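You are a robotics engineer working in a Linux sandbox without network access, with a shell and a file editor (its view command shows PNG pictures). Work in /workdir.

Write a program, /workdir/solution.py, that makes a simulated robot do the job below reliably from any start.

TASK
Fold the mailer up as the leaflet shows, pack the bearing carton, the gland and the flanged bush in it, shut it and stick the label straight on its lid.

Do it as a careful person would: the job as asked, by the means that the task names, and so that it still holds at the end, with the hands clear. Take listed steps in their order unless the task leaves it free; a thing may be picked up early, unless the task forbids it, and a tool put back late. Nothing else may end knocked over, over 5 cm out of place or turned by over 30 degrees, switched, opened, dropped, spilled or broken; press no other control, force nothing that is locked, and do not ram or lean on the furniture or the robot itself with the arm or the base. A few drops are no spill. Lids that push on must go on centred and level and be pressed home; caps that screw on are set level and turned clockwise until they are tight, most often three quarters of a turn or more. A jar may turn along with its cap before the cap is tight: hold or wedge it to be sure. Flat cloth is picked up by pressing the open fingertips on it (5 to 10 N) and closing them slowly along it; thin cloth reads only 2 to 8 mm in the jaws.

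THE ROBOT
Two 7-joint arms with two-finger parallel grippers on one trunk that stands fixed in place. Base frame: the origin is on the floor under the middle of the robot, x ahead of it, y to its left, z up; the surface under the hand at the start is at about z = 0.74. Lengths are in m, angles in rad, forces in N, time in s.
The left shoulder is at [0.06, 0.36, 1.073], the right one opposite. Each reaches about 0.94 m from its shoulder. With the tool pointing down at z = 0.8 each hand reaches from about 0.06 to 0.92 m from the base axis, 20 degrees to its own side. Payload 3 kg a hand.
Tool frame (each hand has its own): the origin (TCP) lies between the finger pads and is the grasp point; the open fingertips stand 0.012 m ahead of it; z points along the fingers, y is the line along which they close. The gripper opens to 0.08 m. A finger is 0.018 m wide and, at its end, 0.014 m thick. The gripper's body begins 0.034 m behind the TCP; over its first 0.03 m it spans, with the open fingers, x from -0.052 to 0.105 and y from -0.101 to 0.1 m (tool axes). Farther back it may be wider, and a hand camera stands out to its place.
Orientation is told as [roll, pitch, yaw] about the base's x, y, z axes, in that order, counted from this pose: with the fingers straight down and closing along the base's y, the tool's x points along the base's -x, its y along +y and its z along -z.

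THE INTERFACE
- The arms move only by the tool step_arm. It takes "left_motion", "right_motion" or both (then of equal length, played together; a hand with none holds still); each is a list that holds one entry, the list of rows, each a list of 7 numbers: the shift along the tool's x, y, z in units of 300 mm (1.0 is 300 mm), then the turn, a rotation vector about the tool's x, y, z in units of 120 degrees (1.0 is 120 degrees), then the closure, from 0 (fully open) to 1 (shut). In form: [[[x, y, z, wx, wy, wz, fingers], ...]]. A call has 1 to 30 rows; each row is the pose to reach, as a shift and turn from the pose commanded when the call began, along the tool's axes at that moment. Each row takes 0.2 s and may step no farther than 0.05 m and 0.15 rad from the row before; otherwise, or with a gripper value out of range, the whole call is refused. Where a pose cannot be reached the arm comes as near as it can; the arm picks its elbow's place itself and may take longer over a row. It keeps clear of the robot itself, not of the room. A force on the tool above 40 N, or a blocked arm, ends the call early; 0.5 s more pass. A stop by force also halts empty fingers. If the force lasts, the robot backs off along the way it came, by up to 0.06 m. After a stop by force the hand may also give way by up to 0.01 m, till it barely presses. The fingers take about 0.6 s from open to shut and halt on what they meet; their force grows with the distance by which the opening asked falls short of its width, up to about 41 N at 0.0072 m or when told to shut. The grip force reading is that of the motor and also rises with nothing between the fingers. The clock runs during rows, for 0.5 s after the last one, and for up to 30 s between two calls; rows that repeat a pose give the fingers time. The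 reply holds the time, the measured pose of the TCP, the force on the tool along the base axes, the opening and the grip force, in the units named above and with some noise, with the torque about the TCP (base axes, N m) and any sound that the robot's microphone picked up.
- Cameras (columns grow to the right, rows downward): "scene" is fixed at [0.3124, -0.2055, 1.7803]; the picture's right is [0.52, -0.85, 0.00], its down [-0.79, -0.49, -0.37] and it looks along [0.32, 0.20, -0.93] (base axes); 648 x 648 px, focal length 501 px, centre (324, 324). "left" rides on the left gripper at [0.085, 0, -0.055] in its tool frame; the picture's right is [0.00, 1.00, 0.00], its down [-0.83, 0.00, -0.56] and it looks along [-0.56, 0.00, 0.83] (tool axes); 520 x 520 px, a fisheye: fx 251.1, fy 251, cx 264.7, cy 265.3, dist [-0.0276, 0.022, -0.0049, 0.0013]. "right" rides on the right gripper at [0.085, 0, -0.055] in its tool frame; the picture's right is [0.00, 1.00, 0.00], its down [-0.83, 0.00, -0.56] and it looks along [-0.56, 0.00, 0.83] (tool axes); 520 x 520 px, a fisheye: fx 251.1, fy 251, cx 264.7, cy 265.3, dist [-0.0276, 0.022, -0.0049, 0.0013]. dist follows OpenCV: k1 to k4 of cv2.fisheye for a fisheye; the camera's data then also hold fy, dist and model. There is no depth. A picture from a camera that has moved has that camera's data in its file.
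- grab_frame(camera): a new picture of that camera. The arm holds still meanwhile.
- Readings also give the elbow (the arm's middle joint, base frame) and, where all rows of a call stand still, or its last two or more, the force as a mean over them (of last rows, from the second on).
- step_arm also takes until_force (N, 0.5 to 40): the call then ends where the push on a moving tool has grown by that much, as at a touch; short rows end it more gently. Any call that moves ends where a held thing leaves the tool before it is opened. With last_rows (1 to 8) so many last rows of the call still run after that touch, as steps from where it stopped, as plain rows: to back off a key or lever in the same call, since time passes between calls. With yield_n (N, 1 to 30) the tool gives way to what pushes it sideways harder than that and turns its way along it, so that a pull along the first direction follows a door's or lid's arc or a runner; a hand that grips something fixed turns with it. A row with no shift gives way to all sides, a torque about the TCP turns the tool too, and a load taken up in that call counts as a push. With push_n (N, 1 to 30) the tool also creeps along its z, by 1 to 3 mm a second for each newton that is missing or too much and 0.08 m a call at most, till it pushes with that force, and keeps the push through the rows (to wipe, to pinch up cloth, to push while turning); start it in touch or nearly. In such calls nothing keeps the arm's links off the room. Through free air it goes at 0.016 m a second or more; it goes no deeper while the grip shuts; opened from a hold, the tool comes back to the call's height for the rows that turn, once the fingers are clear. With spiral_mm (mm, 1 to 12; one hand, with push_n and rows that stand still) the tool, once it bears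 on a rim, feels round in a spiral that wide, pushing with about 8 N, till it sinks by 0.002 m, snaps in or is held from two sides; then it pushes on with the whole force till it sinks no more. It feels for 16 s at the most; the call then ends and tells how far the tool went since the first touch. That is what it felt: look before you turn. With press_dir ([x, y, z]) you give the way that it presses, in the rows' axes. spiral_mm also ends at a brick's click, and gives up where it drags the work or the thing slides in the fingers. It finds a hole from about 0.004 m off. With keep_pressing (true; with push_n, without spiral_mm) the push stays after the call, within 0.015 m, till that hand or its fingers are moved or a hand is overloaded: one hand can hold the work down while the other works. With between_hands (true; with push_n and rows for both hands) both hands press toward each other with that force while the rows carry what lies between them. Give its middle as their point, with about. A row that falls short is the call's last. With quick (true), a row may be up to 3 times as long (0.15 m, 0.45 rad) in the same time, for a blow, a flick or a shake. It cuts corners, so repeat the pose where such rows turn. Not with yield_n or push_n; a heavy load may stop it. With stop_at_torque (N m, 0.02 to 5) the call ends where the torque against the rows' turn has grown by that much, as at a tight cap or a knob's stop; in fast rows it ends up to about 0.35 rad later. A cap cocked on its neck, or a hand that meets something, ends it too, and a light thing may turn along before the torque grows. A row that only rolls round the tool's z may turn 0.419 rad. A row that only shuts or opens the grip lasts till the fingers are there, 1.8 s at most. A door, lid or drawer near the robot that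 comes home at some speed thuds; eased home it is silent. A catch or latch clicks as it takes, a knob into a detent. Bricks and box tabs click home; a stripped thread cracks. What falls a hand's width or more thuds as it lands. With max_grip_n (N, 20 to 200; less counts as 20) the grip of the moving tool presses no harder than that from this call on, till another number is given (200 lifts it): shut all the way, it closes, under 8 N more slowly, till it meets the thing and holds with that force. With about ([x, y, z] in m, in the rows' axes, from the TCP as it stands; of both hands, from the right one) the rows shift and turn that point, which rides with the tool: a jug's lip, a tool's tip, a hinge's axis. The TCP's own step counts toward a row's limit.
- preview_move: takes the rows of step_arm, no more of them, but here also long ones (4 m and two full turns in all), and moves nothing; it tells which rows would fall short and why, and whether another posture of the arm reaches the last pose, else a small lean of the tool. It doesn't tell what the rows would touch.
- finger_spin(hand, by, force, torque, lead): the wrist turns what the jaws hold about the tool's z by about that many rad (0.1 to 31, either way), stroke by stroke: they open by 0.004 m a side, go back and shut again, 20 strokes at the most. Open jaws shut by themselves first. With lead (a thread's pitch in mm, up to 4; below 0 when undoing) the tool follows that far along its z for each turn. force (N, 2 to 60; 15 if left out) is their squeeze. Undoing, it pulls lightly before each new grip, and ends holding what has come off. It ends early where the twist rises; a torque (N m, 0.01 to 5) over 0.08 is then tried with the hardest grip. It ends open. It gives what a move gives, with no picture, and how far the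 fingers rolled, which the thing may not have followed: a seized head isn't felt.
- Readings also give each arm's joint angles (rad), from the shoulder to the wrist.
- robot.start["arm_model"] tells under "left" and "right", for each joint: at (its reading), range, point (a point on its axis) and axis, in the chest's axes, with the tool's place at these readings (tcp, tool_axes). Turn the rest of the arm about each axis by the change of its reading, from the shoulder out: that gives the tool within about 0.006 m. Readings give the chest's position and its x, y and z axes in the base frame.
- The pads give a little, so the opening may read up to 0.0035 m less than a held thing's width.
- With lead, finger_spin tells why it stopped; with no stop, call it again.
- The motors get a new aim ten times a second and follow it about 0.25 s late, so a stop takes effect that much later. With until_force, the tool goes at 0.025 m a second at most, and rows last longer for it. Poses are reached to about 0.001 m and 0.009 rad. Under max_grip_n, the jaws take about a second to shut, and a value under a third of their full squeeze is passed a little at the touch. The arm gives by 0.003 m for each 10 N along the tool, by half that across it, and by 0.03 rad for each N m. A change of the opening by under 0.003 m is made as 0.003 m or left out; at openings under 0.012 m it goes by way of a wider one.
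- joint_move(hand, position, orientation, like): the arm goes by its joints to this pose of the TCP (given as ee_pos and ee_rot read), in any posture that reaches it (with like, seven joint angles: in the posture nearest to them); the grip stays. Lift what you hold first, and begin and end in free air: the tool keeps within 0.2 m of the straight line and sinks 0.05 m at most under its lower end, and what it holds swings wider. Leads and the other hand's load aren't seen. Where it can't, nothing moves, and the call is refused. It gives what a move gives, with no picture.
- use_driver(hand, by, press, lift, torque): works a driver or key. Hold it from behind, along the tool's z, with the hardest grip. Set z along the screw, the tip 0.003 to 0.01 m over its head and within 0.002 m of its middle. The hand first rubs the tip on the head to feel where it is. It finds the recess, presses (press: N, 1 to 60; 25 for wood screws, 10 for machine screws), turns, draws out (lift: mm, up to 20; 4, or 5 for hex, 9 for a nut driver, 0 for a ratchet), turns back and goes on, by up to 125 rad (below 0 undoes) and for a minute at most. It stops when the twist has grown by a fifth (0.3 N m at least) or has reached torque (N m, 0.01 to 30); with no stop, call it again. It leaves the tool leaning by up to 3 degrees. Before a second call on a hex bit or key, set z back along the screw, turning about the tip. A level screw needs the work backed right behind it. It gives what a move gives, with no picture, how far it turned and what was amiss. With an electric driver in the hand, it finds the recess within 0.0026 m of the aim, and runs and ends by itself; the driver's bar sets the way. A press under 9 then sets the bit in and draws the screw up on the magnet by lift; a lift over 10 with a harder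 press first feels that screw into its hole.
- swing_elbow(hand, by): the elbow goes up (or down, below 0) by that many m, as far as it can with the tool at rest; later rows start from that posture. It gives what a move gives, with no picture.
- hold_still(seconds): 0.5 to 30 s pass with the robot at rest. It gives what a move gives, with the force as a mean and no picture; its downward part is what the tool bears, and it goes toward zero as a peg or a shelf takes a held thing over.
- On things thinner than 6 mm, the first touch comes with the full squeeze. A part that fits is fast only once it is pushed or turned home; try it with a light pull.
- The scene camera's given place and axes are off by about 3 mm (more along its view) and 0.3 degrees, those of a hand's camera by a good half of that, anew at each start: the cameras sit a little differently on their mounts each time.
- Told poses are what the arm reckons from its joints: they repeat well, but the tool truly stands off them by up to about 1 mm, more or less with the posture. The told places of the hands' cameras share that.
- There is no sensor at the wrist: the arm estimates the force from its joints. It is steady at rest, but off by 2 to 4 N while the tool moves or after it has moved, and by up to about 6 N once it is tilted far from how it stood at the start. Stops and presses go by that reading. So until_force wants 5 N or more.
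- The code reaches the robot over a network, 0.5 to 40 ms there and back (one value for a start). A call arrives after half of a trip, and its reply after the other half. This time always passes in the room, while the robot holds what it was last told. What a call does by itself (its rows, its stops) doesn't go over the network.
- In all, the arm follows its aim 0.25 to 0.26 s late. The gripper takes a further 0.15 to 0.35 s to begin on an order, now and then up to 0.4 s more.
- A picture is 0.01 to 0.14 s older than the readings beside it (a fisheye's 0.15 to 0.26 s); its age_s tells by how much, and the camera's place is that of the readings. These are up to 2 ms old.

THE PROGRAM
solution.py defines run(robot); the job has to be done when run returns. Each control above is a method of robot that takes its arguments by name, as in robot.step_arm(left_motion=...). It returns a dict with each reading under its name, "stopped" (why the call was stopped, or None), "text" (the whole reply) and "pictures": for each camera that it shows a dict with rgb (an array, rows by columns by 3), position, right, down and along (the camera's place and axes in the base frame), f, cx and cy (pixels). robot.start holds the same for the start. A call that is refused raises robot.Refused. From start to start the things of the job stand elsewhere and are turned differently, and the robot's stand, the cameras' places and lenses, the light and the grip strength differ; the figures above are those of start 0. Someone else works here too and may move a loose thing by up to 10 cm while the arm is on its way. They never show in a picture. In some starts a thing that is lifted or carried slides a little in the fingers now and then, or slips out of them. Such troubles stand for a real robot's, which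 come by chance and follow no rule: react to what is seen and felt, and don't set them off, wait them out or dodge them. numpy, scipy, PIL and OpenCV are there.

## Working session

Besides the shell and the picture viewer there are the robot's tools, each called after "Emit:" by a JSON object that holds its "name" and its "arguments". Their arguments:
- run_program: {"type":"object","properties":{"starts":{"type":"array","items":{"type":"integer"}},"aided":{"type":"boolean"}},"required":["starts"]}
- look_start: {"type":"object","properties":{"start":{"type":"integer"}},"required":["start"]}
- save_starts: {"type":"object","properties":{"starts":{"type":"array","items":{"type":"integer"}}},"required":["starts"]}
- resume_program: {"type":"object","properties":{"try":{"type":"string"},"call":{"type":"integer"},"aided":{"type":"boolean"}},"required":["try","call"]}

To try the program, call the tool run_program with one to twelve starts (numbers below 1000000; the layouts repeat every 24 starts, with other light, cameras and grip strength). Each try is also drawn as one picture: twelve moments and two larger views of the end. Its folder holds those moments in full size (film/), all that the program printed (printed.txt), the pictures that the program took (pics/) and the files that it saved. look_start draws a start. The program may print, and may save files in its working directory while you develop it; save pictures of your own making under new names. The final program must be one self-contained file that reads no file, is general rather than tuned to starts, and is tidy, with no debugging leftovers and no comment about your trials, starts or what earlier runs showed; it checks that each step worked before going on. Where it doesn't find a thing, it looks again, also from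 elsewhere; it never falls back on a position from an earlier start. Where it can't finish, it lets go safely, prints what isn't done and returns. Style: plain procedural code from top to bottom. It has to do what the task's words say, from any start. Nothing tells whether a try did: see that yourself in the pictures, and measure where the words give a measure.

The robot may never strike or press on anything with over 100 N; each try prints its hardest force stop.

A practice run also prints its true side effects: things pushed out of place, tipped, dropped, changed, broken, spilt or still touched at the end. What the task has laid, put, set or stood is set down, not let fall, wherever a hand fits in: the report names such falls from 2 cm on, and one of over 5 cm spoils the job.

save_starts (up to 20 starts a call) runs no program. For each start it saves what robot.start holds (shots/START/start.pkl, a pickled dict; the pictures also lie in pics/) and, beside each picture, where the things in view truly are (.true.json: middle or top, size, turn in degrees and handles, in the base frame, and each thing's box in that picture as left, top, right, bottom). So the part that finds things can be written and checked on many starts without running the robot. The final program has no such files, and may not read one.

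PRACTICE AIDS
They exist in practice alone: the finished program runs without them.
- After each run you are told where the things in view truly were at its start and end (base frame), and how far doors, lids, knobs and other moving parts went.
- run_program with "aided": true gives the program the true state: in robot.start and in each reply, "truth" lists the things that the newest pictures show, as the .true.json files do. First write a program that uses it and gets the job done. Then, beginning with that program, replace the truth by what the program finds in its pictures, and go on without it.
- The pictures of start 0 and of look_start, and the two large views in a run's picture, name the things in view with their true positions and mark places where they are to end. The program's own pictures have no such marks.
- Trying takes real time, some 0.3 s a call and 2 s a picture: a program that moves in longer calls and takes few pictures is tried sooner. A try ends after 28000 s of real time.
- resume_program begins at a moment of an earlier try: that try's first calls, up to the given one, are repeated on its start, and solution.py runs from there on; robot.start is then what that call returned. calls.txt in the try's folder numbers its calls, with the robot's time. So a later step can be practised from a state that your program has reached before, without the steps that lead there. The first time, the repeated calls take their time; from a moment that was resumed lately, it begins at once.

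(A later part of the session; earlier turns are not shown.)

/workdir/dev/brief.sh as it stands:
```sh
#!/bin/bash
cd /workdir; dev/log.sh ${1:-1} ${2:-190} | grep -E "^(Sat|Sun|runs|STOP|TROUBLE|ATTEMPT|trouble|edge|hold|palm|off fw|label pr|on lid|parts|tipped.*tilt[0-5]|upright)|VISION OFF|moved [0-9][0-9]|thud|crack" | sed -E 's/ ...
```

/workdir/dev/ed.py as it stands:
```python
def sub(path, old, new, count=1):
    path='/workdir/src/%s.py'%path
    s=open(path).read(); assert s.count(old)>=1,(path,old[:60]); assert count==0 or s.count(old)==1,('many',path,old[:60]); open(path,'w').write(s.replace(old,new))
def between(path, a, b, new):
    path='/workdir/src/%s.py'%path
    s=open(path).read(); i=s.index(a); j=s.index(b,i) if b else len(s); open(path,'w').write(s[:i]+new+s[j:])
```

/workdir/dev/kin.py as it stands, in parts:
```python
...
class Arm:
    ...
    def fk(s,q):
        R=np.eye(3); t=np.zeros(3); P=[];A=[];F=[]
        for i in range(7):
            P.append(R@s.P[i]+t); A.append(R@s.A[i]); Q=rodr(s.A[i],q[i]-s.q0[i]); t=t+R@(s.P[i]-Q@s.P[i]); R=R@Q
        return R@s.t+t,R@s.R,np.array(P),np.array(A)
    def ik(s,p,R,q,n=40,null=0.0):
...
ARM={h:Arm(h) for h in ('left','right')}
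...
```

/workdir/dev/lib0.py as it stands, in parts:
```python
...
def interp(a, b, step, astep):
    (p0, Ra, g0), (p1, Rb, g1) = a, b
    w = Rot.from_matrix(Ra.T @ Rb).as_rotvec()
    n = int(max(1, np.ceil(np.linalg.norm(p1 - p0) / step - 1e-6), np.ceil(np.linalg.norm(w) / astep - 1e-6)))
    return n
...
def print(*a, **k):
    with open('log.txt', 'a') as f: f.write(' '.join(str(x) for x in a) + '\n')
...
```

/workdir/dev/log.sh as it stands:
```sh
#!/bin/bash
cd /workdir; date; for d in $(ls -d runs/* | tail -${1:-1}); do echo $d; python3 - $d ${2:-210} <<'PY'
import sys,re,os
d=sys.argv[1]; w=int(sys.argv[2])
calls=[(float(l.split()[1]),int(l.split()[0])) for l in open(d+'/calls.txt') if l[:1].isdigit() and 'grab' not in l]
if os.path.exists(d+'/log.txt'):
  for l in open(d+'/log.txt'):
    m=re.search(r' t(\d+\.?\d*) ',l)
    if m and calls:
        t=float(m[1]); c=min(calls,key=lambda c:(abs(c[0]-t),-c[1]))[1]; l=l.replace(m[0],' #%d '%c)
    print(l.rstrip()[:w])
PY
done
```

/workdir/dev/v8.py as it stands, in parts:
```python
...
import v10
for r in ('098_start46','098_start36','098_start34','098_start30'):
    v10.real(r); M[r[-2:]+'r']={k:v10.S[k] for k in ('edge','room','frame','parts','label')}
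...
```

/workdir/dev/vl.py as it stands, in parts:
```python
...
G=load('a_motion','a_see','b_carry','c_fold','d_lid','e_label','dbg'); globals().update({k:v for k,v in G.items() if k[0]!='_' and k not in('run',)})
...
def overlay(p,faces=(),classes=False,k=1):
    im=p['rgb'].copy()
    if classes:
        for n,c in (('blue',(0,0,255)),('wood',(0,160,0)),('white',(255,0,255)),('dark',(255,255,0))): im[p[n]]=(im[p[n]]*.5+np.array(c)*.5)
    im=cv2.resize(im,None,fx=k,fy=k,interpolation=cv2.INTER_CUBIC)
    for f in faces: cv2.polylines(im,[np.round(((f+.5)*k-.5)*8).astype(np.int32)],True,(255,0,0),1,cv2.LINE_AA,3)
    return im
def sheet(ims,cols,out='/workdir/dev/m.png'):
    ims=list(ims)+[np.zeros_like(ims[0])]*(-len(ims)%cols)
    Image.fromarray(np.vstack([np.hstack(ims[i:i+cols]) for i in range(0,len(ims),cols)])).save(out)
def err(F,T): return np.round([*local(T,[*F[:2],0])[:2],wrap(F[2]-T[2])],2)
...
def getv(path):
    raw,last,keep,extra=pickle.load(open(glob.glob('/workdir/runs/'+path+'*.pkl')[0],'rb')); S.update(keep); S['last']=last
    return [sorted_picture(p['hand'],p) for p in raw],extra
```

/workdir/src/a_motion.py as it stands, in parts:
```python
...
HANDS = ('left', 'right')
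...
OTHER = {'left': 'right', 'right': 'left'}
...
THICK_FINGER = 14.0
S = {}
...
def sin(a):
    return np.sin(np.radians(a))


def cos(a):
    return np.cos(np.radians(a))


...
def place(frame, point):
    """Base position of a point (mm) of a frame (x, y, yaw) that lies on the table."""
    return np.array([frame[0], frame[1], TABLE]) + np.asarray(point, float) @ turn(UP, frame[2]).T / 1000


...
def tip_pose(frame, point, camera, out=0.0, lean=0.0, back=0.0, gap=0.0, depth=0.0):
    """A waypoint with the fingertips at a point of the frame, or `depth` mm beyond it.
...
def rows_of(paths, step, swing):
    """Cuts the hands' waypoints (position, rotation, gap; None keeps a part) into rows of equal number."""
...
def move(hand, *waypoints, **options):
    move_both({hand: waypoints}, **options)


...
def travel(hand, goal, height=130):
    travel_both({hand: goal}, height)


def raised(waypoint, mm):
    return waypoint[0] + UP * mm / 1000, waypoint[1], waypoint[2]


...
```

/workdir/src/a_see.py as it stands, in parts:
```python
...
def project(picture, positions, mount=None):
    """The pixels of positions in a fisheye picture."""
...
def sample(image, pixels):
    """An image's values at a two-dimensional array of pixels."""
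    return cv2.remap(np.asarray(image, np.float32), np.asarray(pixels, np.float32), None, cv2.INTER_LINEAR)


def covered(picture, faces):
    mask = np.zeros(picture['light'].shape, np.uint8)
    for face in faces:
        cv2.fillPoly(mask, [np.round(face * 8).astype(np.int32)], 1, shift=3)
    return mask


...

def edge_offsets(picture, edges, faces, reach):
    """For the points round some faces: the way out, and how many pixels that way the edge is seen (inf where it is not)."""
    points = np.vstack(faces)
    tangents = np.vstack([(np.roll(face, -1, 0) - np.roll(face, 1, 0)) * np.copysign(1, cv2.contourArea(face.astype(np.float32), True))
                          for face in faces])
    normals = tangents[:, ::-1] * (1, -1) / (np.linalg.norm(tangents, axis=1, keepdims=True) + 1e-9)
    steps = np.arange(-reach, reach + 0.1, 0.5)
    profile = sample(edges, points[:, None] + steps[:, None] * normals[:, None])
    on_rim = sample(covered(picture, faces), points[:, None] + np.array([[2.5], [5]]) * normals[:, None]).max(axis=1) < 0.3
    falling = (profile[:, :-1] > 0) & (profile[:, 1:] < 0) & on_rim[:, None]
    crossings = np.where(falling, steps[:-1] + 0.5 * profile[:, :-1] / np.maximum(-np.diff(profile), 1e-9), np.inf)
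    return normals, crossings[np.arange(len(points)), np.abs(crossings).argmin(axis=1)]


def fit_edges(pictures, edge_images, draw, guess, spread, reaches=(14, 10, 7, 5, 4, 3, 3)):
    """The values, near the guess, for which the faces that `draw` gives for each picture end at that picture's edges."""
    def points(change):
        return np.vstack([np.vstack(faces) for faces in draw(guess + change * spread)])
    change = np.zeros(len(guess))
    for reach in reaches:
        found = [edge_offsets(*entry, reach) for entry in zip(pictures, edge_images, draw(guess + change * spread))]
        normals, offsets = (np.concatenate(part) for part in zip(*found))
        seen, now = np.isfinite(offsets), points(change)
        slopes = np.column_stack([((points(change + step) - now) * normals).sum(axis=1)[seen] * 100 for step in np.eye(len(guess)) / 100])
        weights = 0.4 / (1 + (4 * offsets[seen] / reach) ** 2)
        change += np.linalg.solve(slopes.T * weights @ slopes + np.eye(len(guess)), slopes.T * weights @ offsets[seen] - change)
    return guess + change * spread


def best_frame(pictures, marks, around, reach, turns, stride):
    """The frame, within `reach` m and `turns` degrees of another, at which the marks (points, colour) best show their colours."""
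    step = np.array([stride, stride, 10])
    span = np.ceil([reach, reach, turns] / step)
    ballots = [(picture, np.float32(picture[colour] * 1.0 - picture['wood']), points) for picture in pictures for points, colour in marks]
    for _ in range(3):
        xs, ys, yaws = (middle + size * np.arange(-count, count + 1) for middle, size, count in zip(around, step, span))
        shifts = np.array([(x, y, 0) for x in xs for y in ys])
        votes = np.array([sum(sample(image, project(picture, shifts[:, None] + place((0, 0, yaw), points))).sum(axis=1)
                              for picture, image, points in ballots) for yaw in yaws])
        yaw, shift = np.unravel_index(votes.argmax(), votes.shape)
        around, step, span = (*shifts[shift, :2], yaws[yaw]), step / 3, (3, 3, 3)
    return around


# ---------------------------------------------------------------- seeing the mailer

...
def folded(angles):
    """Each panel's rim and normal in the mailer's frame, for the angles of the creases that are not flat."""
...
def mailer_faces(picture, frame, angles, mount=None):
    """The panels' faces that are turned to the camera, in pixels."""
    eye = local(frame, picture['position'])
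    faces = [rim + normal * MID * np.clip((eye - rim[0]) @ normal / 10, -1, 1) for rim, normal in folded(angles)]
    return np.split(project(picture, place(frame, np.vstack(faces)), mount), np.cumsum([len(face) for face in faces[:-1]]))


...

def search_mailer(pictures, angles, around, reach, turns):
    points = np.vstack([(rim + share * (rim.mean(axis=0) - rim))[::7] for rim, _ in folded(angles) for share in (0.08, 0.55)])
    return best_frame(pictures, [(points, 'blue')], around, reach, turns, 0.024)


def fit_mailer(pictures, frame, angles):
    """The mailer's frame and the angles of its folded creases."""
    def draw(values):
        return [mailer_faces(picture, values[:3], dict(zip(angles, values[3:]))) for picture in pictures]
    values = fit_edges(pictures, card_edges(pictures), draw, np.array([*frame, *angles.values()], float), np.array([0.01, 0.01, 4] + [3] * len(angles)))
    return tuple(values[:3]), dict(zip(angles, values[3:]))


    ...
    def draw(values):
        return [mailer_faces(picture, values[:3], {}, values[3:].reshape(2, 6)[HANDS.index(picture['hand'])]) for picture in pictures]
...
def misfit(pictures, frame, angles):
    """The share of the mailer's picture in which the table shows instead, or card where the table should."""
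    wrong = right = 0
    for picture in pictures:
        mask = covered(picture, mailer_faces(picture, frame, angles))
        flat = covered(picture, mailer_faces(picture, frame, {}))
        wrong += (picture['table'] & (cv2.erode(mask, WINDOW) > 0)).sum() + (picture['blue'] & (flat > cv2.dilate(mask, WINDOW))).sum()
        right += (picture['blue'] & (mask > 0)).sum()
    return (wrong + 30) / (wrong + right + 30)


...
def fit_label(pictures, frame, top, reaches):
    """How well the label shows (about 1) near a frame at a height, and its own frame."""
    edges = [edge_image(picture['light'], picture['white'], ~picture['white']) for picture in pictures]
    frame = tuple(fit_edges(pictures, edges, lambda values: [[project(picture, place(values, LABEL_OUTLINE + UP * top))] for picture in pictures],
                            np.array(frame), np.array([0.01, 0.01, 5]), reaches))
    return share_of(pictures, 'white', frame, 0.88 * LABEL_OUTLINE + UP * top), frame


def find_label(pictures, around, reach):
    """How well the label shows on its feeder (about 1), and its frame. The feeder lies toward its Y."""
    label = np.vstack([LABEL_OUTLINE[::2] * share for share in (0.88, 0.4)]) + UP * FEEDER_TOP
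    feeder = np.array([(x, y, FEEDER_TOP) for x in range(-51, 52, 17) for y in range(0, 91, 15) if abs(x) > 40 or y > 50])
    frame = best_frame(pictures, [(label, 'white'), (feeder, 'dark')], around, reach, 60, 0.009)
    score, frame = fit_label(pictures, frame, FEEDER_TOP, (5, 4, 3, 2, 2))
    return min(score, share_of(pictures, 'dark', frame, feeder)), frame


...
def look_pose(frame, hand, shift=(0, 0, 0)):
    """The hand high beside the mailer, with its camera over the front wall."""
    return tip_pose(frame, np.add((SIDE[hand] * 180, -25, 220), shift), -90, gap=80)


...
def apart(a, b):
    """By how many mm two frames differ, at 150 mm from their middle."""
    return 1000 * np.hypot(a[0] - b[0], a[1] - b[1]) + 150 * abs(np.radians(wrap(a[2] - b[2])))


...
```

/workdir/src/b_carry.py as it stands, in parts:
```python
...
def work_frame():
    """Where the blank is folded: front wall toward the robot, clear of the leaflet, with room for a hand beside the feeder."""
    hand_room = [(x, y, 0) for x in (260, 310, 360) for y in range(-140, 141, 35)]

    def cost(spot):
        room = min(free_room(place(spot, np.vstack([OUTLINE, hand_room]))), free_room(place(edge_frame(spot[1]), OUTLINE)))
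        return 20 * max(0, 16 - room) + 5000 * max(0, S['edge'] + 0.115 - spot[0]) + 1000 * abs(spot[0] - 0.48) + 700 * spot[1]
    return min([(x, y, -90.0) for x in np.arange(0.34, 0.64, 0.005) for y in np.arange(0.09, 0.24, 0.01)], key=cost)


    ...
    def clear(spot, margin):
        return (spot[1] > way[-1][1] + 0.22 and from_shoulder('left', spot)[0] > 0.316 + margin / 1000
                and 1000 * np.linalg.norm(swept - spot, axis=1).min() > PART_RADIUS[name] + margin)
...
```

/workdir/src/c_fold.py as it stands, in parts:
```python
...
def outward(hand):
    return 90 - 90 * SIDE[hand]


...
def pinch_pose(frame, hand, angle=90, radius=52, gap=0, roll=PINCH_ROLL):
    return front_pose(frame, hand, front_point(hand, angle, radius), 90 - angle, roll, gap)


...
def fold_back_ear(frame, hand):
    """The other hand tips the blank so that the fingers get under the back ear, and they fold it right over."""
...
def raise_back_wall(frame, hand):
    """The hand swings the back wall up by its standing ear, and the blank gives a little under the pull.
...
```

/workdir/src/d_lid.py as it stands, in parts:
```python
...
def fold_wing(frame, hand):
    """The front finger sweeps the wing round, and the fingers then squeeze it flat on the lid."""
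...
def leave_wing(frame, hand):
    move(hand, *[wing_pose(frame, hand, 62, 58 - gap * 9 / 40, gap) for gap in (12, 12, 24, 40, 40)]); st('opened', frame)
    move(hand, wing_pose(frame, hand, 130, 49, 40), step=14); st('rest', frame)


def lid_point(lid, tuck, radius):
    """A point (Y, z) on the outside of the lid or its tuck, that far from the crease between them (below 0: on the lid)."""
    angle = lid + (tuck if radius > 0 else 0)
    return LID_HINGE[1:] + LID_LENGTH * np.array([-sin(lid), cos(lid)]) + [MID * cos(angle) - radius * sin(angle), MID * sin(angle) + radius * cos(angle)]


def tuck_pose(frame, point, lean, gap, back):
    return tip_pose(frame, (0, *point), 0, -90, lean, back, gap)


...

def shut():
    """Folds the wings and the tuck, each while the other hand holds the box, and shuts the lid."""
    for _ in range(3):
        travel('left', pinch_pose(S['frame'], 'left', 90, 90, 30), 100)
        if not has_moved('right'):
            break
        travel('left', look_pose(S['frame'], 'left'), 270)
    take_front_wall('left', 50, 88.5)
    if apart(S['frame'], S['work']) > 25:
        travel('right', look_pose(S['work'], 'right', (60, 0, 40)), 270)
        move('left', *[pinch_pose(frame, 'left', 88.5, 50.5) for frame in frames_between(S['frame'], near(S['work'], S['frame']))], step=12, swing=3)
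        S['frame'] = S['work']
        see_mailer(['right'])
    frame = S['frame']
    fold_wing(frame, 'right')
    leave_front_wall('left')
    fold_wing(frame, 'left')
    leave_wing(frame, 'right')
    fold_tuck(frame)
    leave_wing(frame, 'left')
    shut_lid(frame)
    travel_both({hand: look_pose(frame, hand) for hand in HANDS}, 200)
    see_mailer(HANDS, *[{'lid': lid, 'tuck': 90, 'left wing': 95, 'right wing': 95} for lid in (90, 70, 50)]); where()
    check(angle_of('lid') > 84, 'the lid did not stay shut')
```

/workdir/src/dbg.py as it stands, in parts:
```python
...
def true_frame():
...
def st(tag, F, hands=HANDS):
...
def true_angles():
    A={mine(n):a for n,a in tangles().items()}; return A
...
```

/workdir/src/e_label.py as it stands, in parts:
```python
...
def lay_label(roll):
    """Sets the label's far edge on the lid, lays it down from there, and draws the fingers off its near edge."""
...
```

```bash
cd /workdir && dev/brief.sh 4
```

```text
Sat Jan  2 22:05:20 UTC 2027
runs/100_start24
edge 0.350 work [  0.48   0.09 -90.  ] from [ 5.38000e-01 -5.00000e-03 -1.14822e+02]
hold {'left': (-1, 'front', 270), 'right': (1, 'back', 270)} 18
upright #61 L(-181.2 -4.3 231.8) g79.9 R(74.4 -58.4 65.5) g3.0 M(3.3 5.6 0.7)
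off fw 91.7 bw 86.0 #118 L(-95.0 7.7 113.4) g30.0 R(74.4 -55.8 35.7) g3.0 M(-2.6 1.6 0.4)
palm [89.6 84.4 94.9 tabX 90.8 z 1.2] fw 86.0 bw 88.9 #137 L(-95.9 -5.5 38.2) g23.5 R(76.5 -59.1 34.6) g7.8 M(-0.1 3.5 -0.2)  heard: click, click
palm [89.6 89.1 90.3 tabX 90.9 z 0.7] fw 88.4 bw 89.4 #166 L(-77.3 -61.0 47.0) g3.0 R(95.4 -5.5 37.4) g23.5 M(-0.5 -0.6 -0.1) tilt1
STOP out of reach ['ar as the arm can: row 16 (row 16: the arm is stretched; short by 0.011 m and 0.087 rad)'] [[1.848, -1.435, -1.92, 2.396, -0.443, 0.424, -1.463], [0.63, 1.098, -0.241, 0.
TROUBLE a move was stopped: out of reach
trouble #246 L(-76.8 57.5 132.8) g5.1 R(9.7 125.9 274.0) g76.1 M(0.4 3.3 2.6)
parts [('b', 0, -3, 11, 0), ('g', -49, -24, 11, 0), ('f', 50, -21, 12, 0)]
runs/100_start26
edge 0.352 work [  0.48   0.09 -90.  ] from [ 5.28000e-01  7.20000e-02 -1.06282e+02]
hold {'left': (-1, 'front', 270), 'right': (1, 'back', 270)} 10
upright #78 L(-179.2 -10.6 231.8) g79.9 R(74.9 -58.1 63.6) g2.9 M(3.7 3.9 0.2)
off fw 91.7 bw 86.0 #135 L(-94.9 7.2 113.0) g30.0 R(73.0 -55.6 36.5) g2.9 M(-2.2 1.3 0.6)
palm [89.6 83.0 96.3 tabX 90.8 z 1.4] fw 85.9 bw 88.9 #154 L(-96.0 -5.2 38.7) g23.8 R(75.8 -60.2 35.4) g7.9 M(-0.7 2.5 -0.2)  heard: click, click
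palm [89.6 89.4 90.0 tabX 90.9 z 0.6] fw 88.4 bw 89.4 #183 L(-75.8 -62.1 46.5) g2.9 R(94.7 -5.4 37.5) g23.8 M(0.5 -1.8 -0.1)
STOP out of reach ['ar as the arm can: row 16 (row 16: the arm is stretched; short by 0.016 m and 0.105 rad)'] [[1.862, -1.431, -1.913, 2.367, -0.417, 0.443, -1.484], [0.543, 1.101, 0.042, 0
TROUBLE a move was stopped: out of reach
trouble #263 L(-76.9 58.1 133.1) g5.0 R(12.9 123.1 274.2) g75.6 M(1.5 3.3 2.5)
parts [('b', -2, -4, 11, 0), ('g', -51, -23, 11, 0), ('f', 49, -20, 12, 0)]
runs/100_start28
edge 0.252 work [  0.465   0.09  -90.   ] from [ 4.5100e-01 -8.4000e-02 -9.1207e+01]
hold {'left': (-1, 'back', 270), 'right': (1, 'front', 270)} 17
upright #77 L(-177.7 84.8 231.7) g79.9 R(75.8 -58.6 62.4) g2.7 M(0.6 2.4 0.2)
off fw 91.5 bw 85.4 #134 L(-94.8 7.7 113.5) g30.0 R(75.4 -56.4 36.2) g3.0 M(-2.2 0.7 0.4) tilt1
palm [89.9 69.5 109.2 tabX 90.5 z 2.9] fw 82.8 bw 87.7 #153 L(-95.9 -5.5 37.2) g24.6 R(76.8 -59.7 35.3) g7.8 M(-1.4 2.3 -0.0)
palm [89.6 84.3 95.0 tabX 90.8 z 1.2] fw 85.5 bw 88.3 #156 L(-95.6 -6.1 37.5) g23.5 R(76.2 -59.9 34.7) g8.1 M(-1.9 2.8 -0.2)  heard: click, click
palm [89.6 89.3 90.0 tabX 90.8 z 0.6] fw 88.4 bw 89.4 #185 L(-77.0 -60.3 46.6) g3.0 R(95.6 -5.5 37.6) g24.6 M(-0.8 -0.3 -0.1)
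v35 r #241 fit 249 err(-42.7 0.7 -0.8) moved 56.8 lwt=90/84 liw=90/95 VISION OFF
v36 r #241 fit 460 err(-31.0 52.7 -48.1) moved 56.8 lwt=90/84 liw=90/95 VISION OFF
v37 r #244 fit 233 err(-43.7 1.0 -0.9) moved 56.8 bw=83/90 lwt=90/84 liw=90/95 VISION OFF
v38 r #244 fit 283 err(-13.8 51.8 51.9) moved 56.8 low=86/90 lwt=90/84 liw=90/95 VISION OFF
v39 r #247 fit 258 err(-37.9 2.9 -0.1) moved 56.8 lwt=90/84 liw=90/95 VISION OFF
v40 r #247 fit 294 err(-9.8 57.8 -48.4) moved 56.8 lwt=90/84 liw=90/95 VISION OFF
TROUBLE the mailer does not look as it should
trouble #247 L(-0.6 -2.0 105.2) g49.7 R(180.7 1.1 311.9) g79.9 M(48.6 -10.2 -2.8)
parts [('b', -224, 177, 8, 0), ('g', -49, -24, 11, 0), ('f', 51, -21, 12, 0)]
runs/100_start33
edge 0.202 work [  0.385   0.09  -90.   ] from [ 3.4000e-01 -4.6000e-02 -7.5841e+01]
hold {'left': (-1, 'notch', 270), 'right': (1, 'notch', 270)} 16
upright #61 L(-182.5 48.4 232.2) g80.0 R(75.5 -58.6 64.0) g2.9 M(3.0 3.1 0.3)
STOP stopped in row 12 (left hand): the force on the tool passed its limit at 40 N (the reading [] [[-1.716, -0.672, 2.351, 2.382, 1.103, 0.522, -1.859], [-0.216, 0.733, 0.904, 2.447, -1.389
ATTEMPT fold_back_ear a move was stopped: stopped in row 12 (left hand): the force on the tool passed its limit at 40 N (the readings are from after the stop); the commanded pose is now the 
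STOP out of reach ['ar as the arm can: row 5 (row 5: the arm would meet the other arm; short by 0.002 m and 0.07 rad)'] [[-1.585, -0.457, 2.389, 2.667, 1.381, 0.197, -0.494], [-0.112, 0.66, 
ATTEMPT raise_back_wall a move was stopped: out of reach
off fw 92.0 bw 87.1 #132 L(-95.5 7.5 112.8) g29.8 R(74.5 -54.5 35.5) g2.9 M(-1.7 3.2 0.1)
palm [89.6 89.2 90.1 tabX 90.8 z 0.7] fw 84.7 bw 89.4 #151 L(-95.1 -5.3 38.5) g23.6 R(76.1 -58.2 34.2) g7.8 M(-0.6 2.6 -0.0)
STOP out of reach ['ar as the arm can: row 1 (row 1: the arm would meet the other arm; short by 0.028 m and 0.0 rad)'] [[1.801, 0.384, -0.939, 2.758, 1.632, 0.382, -2.258], [-0.534, 0.567, 1
TROUBLE a move was stopped: out of reach
trouble #163 L(-76.1 -61.4 47.1) g2.9 R(75.1 -57.9 132.3) g29.8 M(-1.4 -0.2 0.4)
```

```bash
cd /workdir && dev/log.sh 4 200 | awk '/start28/{f=1} /start33/{f=0} f' | tail -16; cat > dev/v11.py <<'E'
exec(open('/workdir/dev/vl.py').read())
ims=[]
for v in ('v34','v35','v37','v39'):
    P,opt=getv('100_start28/'+v); T=true_frame()
    if not isinstance(opt,list): continue
    ims.append(overlay(P[0],mailer_faces(P[0],T,opt[0])))
sheet(ims,3)
E
python3 dev/v11.py
```

```text
v30 r #217 fit 1 err(1.0 -0.1 0.3) moved 1.2 lwt=90/84 liw=90/95
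v31 r #221 fit 2 err(1.0 0.1 0.0) moved 1.6 lwt=90/84
down #224 L(46.8 -21.9 26.7) F(-1 -2 -0) g27.3 R(240.1 -26.4 231.8) F(0 -3 -1) g79.9 M(-1.1 -0.1 -0.2)
parts [('b', -224, 177, 8, 0), ('g', -49, -24, 11, 0), ('f', 51, -21, 12, 0)]
v32 bearing carton 1.08 [ 0.635  0.261 85.958] err(2.4 -2.1 -1) tilt 0
v33 bearing carton 1.06 [ 0.636  0.262 86.989] err(3.2 -0.9 -0) tilt 0
gripped bearing carton #236 L(-166.4 164.2 18.8) F(-1 -1 0) g49.7 M(-1.1 -0.0 -0.1)
v34 r #237 fit 1 err(0.9 -0.1 0.2) moved 1.3 lwt=90/84 liw=90/95
v35 r #241 fit 249 err(-42.7 0.7 -0.8) moved 56.8 lwt=90/84 liw=90/95 VISION OFF
v36 r #241 fit 460 err(-31.0 52.7 -48.1) moved 56.8 lwt=90/84 liw=90/95 VISION OFF
v37 r #244 fit 233 err(-43.7 1.0 -0.9) moved 56.8 bw=83/90 lwt=90/84 liw=90/95 VISION OFF
v38 r #244 fit 283 err(-13.8 51.8 51.9) moved 56.8 low=86/90 lwt=90/84 liw=90/95 VISION OFF
v39 r #247 fit 258 err(-37.9 2.9 -0.1) moved 56.8 lwt=90/84 liw=90/95 VISION OFF
v40 r #247 fit 294 err(-9.8 57.8 -48.4) moved 56.8 lwt=90/84 liw=90/95 VISION OFF
TROUBLE the mailer does not look as it should
trouble #247 L(-0.6 -2.0 105.2) F(0 -2 -1) g49.7 R(180.7 1.1 311.9) F(0 -2 -2) g79.9 M(48.6 -10.2 -2.8)
```

View /workdir/dev/m.png

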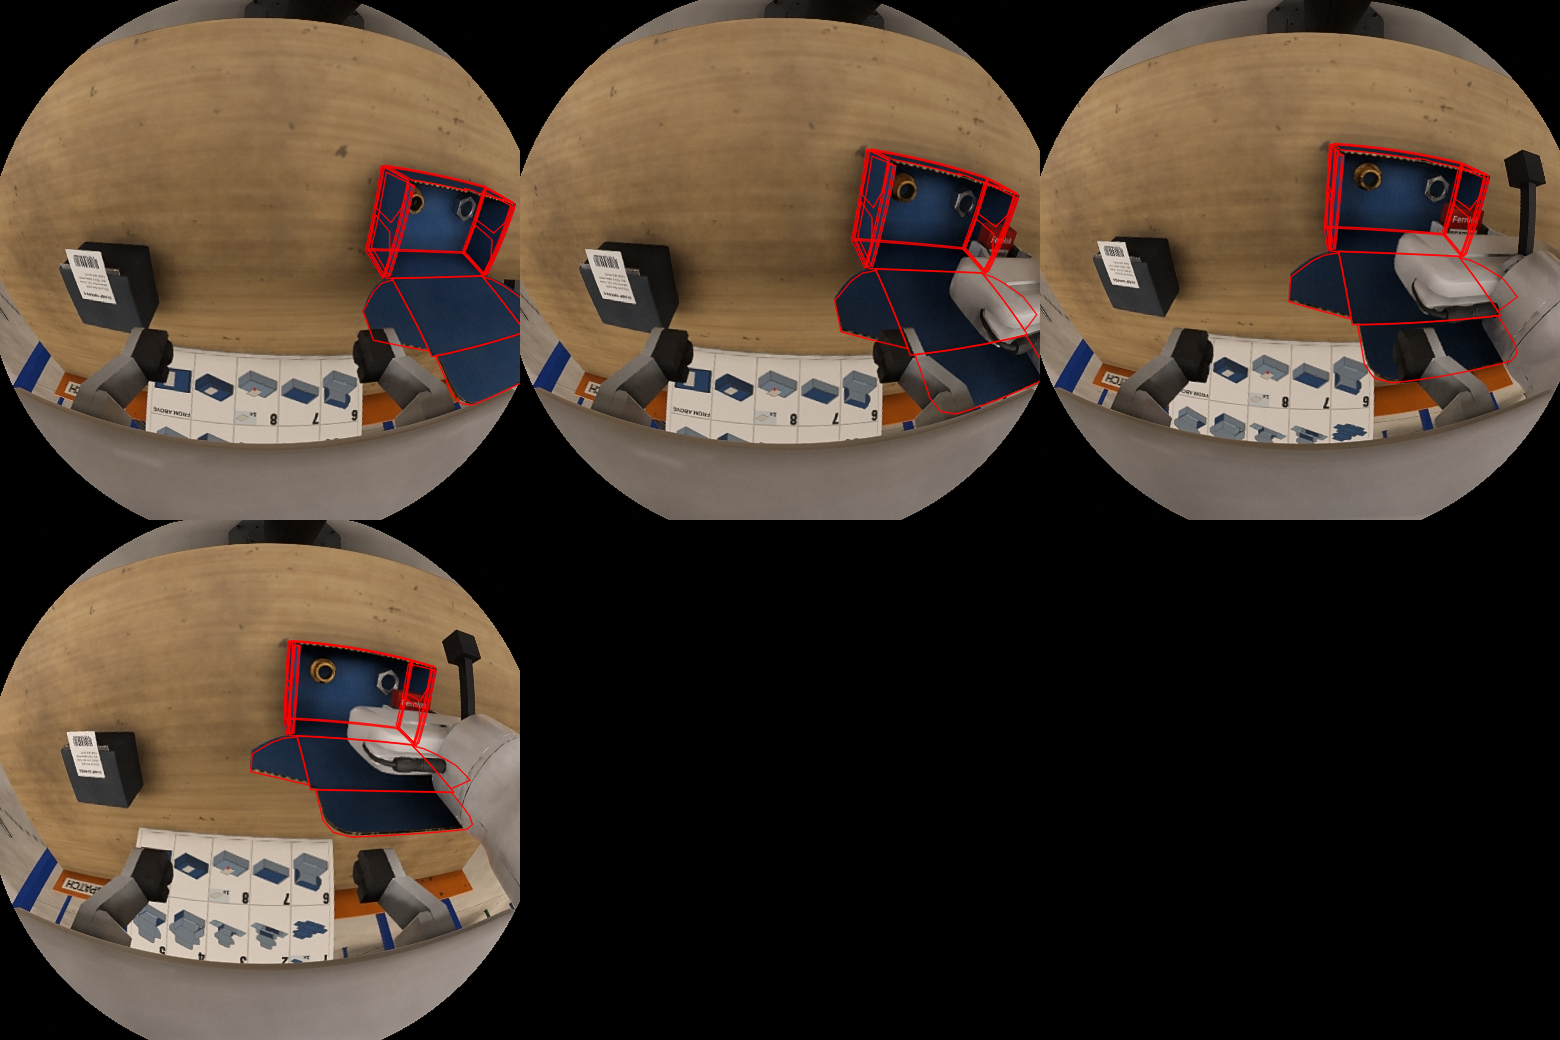

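```bash
cd /workdir && python3 - <<'E'
import sys; sys.path.insert(0,'dev')
from ed import *
between('a_see','def best_frame(','# ---------------------------------------------------------------- seeing the mailer','''def best_frame(pictures, points, votes, around, reach, turns, stride):
    """The frame, within `reach` m and `turns` degrees of another, in which the pixels of some points get the most votes."""
    step = np.array([stride, stride, 10])
    span = np.ceil([reach, reach, turns] / step)
    for _ in range(3):
        xs, ys, yaws = (middle + size * np.arange(-count, count + 1) for middle, size, count in zip(around, step, span))
        shifts = np.array([(x, y, 0) for x in xs for y in ys])
        tally = np.array([sum(votes(picture, project(picture, shifts[:, None] + place((0, 0, yaw), points))) for picture in pictures)
                          for yaw in yaws])
        yaw, shift = np.unravel_index(tally.argmax(), tally.shape)
        around, step, span = (*shifts[shift, :2], yaws[yaw]), step / 3, (3, 3, 3)
    return around


''')
sub('a_see','''def covered(picture, faces):
    mask = np.zeros(picture['light'].shape, np.uint8)''','''def covered(image, faces):
    mask = np.zeros(image.shape, np.uint8)''')
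sub('a_see',"sample(covered(picture, faces), points","sample(covered(edges, faces), points")
sub('a_see',"def edge_offsets(picture, edges, faces, reach):","def edge_offsets(edges, faces, reach):")
sub('a_see',"def fit_edges(pictures, edge_images, draw,","def fit_edges(edge_images, draw,")
sub('a_see',"zip(pictures, edge_images, draw(","zip(edge_images, draw(")
sub('a_see',"fit_edges(pictures, card_edges","fit_edges(card_edges",0)
sub('a_see',"fit_edges(pictures, edges, lambda","fit_edges(edges, lambda")
sub('a_see',"covered(picture, mailer_faces","covered(picture['blue'], mailer_faces",0)
between('a_see','def search_mailer(','def fit_mailer(','''def search_mailer(pictures, angles, around, reach, turns):
    """The frame in which the mailer's shape covers the most card and the least table."""
    faces = [rim[::4] for rim, _ in folded(angles)]
    ends = np.cumsum([len(face) for face in faces[:-1]])

    def votes(picture, candidates):
        image = cv2.resize(np.float32(2.0 * picture['blue'] - picture['wood']), None, fx=0.25, fy=0.25, interpolation=cv2.INTER_AREA)
        return np.array([np.vdot(image, covered(image, np.split(pixels / 4 - 0.375, ends))) for pixels in candidates])
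    return best_frame(pictures, np.vstack(faces), votes, around, reach, turns, 0.03)


''')
sub('a_see','''    frame = best_frame(pictures, [(label, 'white'), (feeder, 'dark')], around, reach, 60, 0.009)
''','''
    def votes(picture, candidates):
        return sum(sample(picture[colour] * 1.0 - picture['wood'], pixels).sum(axis=1)
                   for colour, pixels in zip(('white', 'dark'), np.split(candidates, [len(label)], axis=1)))
    frame = best_frame(pictures, np.vstack([label, feeder]), votes, around, reach, 60, 0.009)
''')
E
cat > dev/v12.py <<'E'
exec(open('/workdir/dev/vl.py').read())
rng=np.random.default_rng(0); bad=0; n=0
for run in sys.argv[1:]:
  for f in sorted(glob.glob('runs/%s/v*_mailer.pkl'%run)):
    P,opt=getv(f[5:-4]); T=true_frame()
    if not T: continue
    if len(P)==4:
        t=time.time(); F=search_mailer(P[:2],{},(0.5,-0.05,0),0.24,180); print(f,'survey',err(F,T),'%.1fs'%(time.time()-t)); continue
    A=true_angles(); ang=min(opt,key=lambda o:sum(abs(A[k]-o.get(k,0)) for k in A))
    a=rng.uniform(0,6.28); F0=(T[0]+.1*np.cos(a),T[1]+.1*np.sin(a),T[2]+rng.uniform(-30,30))
    t=time.time(); F1=search_mailer(P,ang,F0,0.14,40); t=time.time()-t; F,an=fit_mailer(P,F1,ang); m=misfit(P,F,an); n+=1
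    if apart(F,T)>5 or m>.015 or apart(F1,T)>15: print(f,len(P),err(F1,T),err(F,T),'%.3f %.1fs'%(m,t))
print(n,t)
E
python3 dev/v12.py 100_start28 100_start24 100_start33 094_start25
```

```text
runs/100_start28/v01_mailer.pkl survey [-0.41 -1.16  0.19] 2.8s
runs/100_start28/v35_mailer.pkl 1 [-2.94  4.66 -4.09] [ 0.6  -0.04 -0.02] 0.001 0.2s
runs/100_start28/v36_mailer.pkl 1 [-3.48  3.08 -4.02] [ 0.46 -0.03 -0.03] 0.001 0.3s
runs/100_start24/v01_mailer.pkl survey [-2.19  0.71 -0.62] 2.7s
runs/100_start33/v01_mailer.pkl survey [ 3.86 -1.06  0.24] 2.6s
60 0.2355659008026123
```

```bash
cd /workdir && python3 - <<'E'
import sys; sys.path.insert(0,'dev')
from ed import *
between('d_lid','def tuck_pose(','def shut():','''def tuck_pose(frame, hand, point, lean, gap, back):
    return tip_pose(frame, (0, *point), outward(hand), -90, lean, back, gap)


def straddling(frame, hand, lid):
    """The fingertips on both faces of the lid's front corner."""
    front, rear = lid_point(lid, 110, 42), lid_point(lid, 110, -46)
    return tuck_pose(frame, hand, (front + rear) / 2, np.degrees(np.arctan2(*(rear - front)[::-1])), np.linalg.norm(rear - front), 0)


def fold_tuck(frame, hand):
    """The front finger sweeps the tuck over, and the rear one then closes on the lid behind it."""
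    def sweep(angle, gap=76):
        back = np.interp(angle, (35, 70), (THICK_FINGER, 0)) + gap / 2
        return tuck_pose(frame, hand, lid_point(0, angle, np.interp(angle, (35, 70), (48, 42))), np.interp(angle, (-25, 35), (-8, -32)), gap, -back)
    travel(hand, sweep(-25), 275); st('behind', frame)
    move(hand, *[sweep(angle) for angle in (0, 15, 35, 55, 70)], step=10); st('70', frame)
    move(hand, *[sweep(angle) for angle in (85, 100, 110)], step=8); st('110', frame)
    move(hand, sweep(110, 66), *[straddling(frame, hand, 0)] * 3, step=6); st('straddled', frame)


def shut_lid(frame, hand):
    """The fingers swing the lid down with its tuck bent in, till the tuck is behind the front wall, and one presses it home."""
    def pressing(lid, lean, gap=80):
        return tuck_pose(frame, hand, lid_point(lid, 0, -46), lean, gap, gap / 2)
    for lids in ((8, 16, 24, 32), (38, 44, 50), (55, 60, 64)):
        move(hand, *[straddling(frame, hand, lid) for lid in lids], step=9, swing=4); st('lid %d' % lids[-1], frame)
    move(hand, pressing(65, 20, 60), pressing(67, 10, 76), step=4, swing=4); st('open', frame)
    move(hand, *[pressing(lid, 0) for lid in (74, 80, 86, 90)], step=5, swing=4); st('lid 90', frame)
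    move(hand, raised(pressing(90, 0), -3), step=1); st('pressed', frame)
    move(hand, raised(pressing(90, 0), 80), step=10); st('off', frame)


''')
sub('d_lid','''    leave_wing(frame, 'right')
    fold_tuck(frame)
    leave_wing(frame, 'left')
    shut_lid(frame)
''','''    leave_wing(frame, 'right')
    fold_tuck(frame, 'right')
    leave_wing(frame, 'left')
    shut_lid(frame, 'right')
''')
E
cat > dev/k6.py <<'E'
exec(open('/workdir/dev/vl.py').read())
import kin
rec=[]
def play(paths,step=45,swing=8,again=2,**o):
    rows=rows_of(paths,60,15)
    for h in paths: rec.extend((h,r) for r in rows[h]); S['aim'][h]=rows[h][-1]
for k in ('st','log','check','lab'): G[k]=lambda *a:None
G.update(play=play,walls=lambda *a:'',tab=lambda *a:'',clicks=lambda:1,has_moved=lambda *a:False,opening=lambda h:5,holds_card=lambda h:True)
def margin(h,poses):
    a=kin.ARM[h]; q=None; worst=9; far=0
    for p,R,g in poses:
        best=(-9,None)
        for q0 in ([q] if q is not None else [])+[[0.3,0.3,0,2.1,0,0.8,-.8],[0.3,0.3,0,2.1,0,0.8,-2.5],[0.3,0.3,0,2.1,0,0.8,1],[1,1.2,-1.2,2.1,1,0.8,-.8],[-1,1.2,1.2,2.1,-1,0.8,-.8]]:
            qq,e=a.ik(p,R,q0,40,0.3); m=a.margin(qq)[[0,1,2,3,4,5,6]].min() if e<1e-3 else -e
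            if m>best[0]: best=(m,qq)
            if m>.15: break
        q=best[1]; worst=min(worst,best[0]); far=max(far,np.linalg.norm(a.fk(q)[2][5]-a.fk(q)[2][0]))
    return worst,far
def tryit(name,h,F,fn,start=None):
    S.update(frame=F,work=F,unsure=set(),angles={'left front ear':88,'right front ear':88},aim={k:look_pose(F,k) for k in HANDS}); 
    if start: S['aim'][OTHER[h]]=start
    rec.clear(); fn(); return '%s/%s %5.2f %.2f'%(name,h[0],*margin(h,[r for k,r in rec if k==h]))
for F in [(.385,.09,-90),(.45,.09,-90),(.49,.09,-87),(.48,.22,-90),(.525,.16,-90),(.575,.09,-87),(.52,.09,-90)]:
    o=[]
    for h in HANDS:
        o.append(tryit('tuck',h,F,lambda:(fold_tuck(F,h),shut_lid(F,h))))
        o.append(tryit('wing',h,F,lambda:fold_wing(F,h)))
    o.append(tryit('lab','right',F,lambda:(lay_label(32),lay_label(-32))))
    o.append(tryit('bear','right',F,lambda:fold_back_ear(F,'right'),pinch_pose(F,'left')))
    o.append(tryit('bear','left',F,lambda:fold_back_ear(F,'left'),pinch_pose(F,'right')))
    o.append(tryit('bw','left',F,lambda:raise_back_wall(F,'left'),pinch_pose(F,'right')))
    print(F,' | '.join(o))
E
python3 dev/k6.py
```

```text
(0.385, 0.09, -90) tuck/l  0.18 0.52 | wing/l  0.21 0.41 | tuck/r  0.43 0.61 | wing/r  0.33 0.42 | lab/r  0.15 0.55 | bear/r  0.36 0.49 | bear/l  0.21 0.40 | bw/l  0.21 0.43
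(0.45, 0.09, -90) tuck/l  0.35 0.57 | wing/l  0.29 0.47 | tuck/r  0.58 0.66 | wing/r  0.50 0.48 | lab/r  0.27 0.58 | bear/r  0.52 0.54 | bear/l  0.29 0.45 | bw/l  0.29 0.48
(0.49, 0.09, -87) tuck/l  0.43 0.60 | wing/l  0.38 0.49 | tuck/r  0.71 0.70 | wing/r  0.64 0.53 | lab/r  0.65 0.59 | bear/r  0.66 0.57 | bear/l  0.38 0.48 | bw/l  0.38 0.51
(0.48, 0.22, -90) tuck/l  0.25 0.56 | wing/l  0.36 0.53 | tuck/r -0.05 0.72 | wing/r  0.83 0.55 | lab/r  0.66 0.70 | bear/r  0.75 0.65 | bear/l  0.36 0.46 | bw/l  0.32 0.48
(0.525, 0.16, -90) tuck/l  0.45 0.62 | wing/l  0.49 0.55 | tuck/r -0.05 0.72 | wing/r  0.83 0.56 | lab/r  0.62 0.67 | bear/r  0.77 0.64 | bear/l  0.49 0.49 | bw/l  0.49 0.54
(0.575, 0.09, -87) tuck/l  0.66 0.68 | wing/l  0.65 0.56 | tuck/r -0.06 0.72 | wing/r  0.87 0.59 | lab/r  0.73 0.64 | bear/r  0.76 0.64 | bear/l  0.65 0.55 | bw/l  0.64 0.59
(0.52, 0.09, -90) tuck/l  0.55 0.64 | wing/l  0.50 0.53 | tuck/r  0.46 0.72 | wing/r  0.70 0.54 | lab/r  0.67 0.61 | bear/r  0.72 0.59 | bear/l  0.50 0.51 | bw/l  0.50 0.55
```

```bash
cd /workdir && python3 - <<'E'
import sys; sys.path.insert(0,'dev')
from ed import *
sub('d_lid','''    leave_wing(frame, 'right')
    fold_tuck(frame, 'right')
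    leave_wing(frame, 'left')
    shut_lid(frame, 'right')
''','''    leave_wing(frame, 'left')
    fold_tuck(frame, 'left')
    leave_wing(frame, 'right')
    shut_lid(frame, 'left')
''')
sub('b_carry',"5000 * max(0, S['edge'] + 0.115 - spot[0])","5000 * max(0, max(0.45, S['edge'] + 0.115) - spot[0])")
sub('b_carry',"np.arange(0.09, 0.24, 0.01)","np.arange(0.09, 0.28, 0.01)")
s=open('dev/v8.py').read()
s=s.replace("'098_start30')","'098_start30','100_start33','100_start28')")
open('dev/v8.py','w').write(s)
E
python3 dev/v8.py | awk '$6!~/xx/' | grep -E "^(3|4|8|9|14|20|23|33r|28r) "
```

```text
3 edge 0.30 turn  -12 work 0.470 0.09 room0 62 low 46 workroom 18 parks 3 far 0.492 0.4s plan 6.1 [15] over 0
4 edge 0.25 turn    1 work 0.465 0.09 room0 7 low 7 workroom 20 parks 3 far 0.541 0.4s plan 6.0 [17] over 0
8 edge 0.25 turn   -6 work 0.470 0.09 room0 104 low 99 workroom 18 parks 3 far 0.548 0.4s plan 6.0 [13] over 0
9 edge 0.20 turn  -14 work 0.465 0.22 room0 27 low 27 workroom 16 parks 3 far 0.600 0.5s plan 6.1 [21] over 0
14 edge 0.25 turn   28 work 0.450 0.09 room0 100 low 75 workroom 16 parks 3 far 0.625 0.5s plan 6.3 [22] over 0
20 edge 0.30 turn   -7 work 0.480 0.11 room0 68 low 59 workroom 25 parks 3 far 0.463 0.3s plan 6.0 [11] over 18
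23 edge 0.25 turn  -22 work 0.480 0.10 room0 46 low 46 workroom 21 parks 3 far 0.572 0.5s plan 6.3 [23] over 0
33r edge 0.20 turn  -14 work 0.455 0.22 room0 27 low 27 workroom 20 parks 3 far 0.601 0.5s plan 6.1 [21] over -0
28r edge 0.25 turn    1 work 0.465 0.09 room0 7 low 7 workroom 20 parks 3 far 0.542 0.4s plan 6.0 [17] over 0
```

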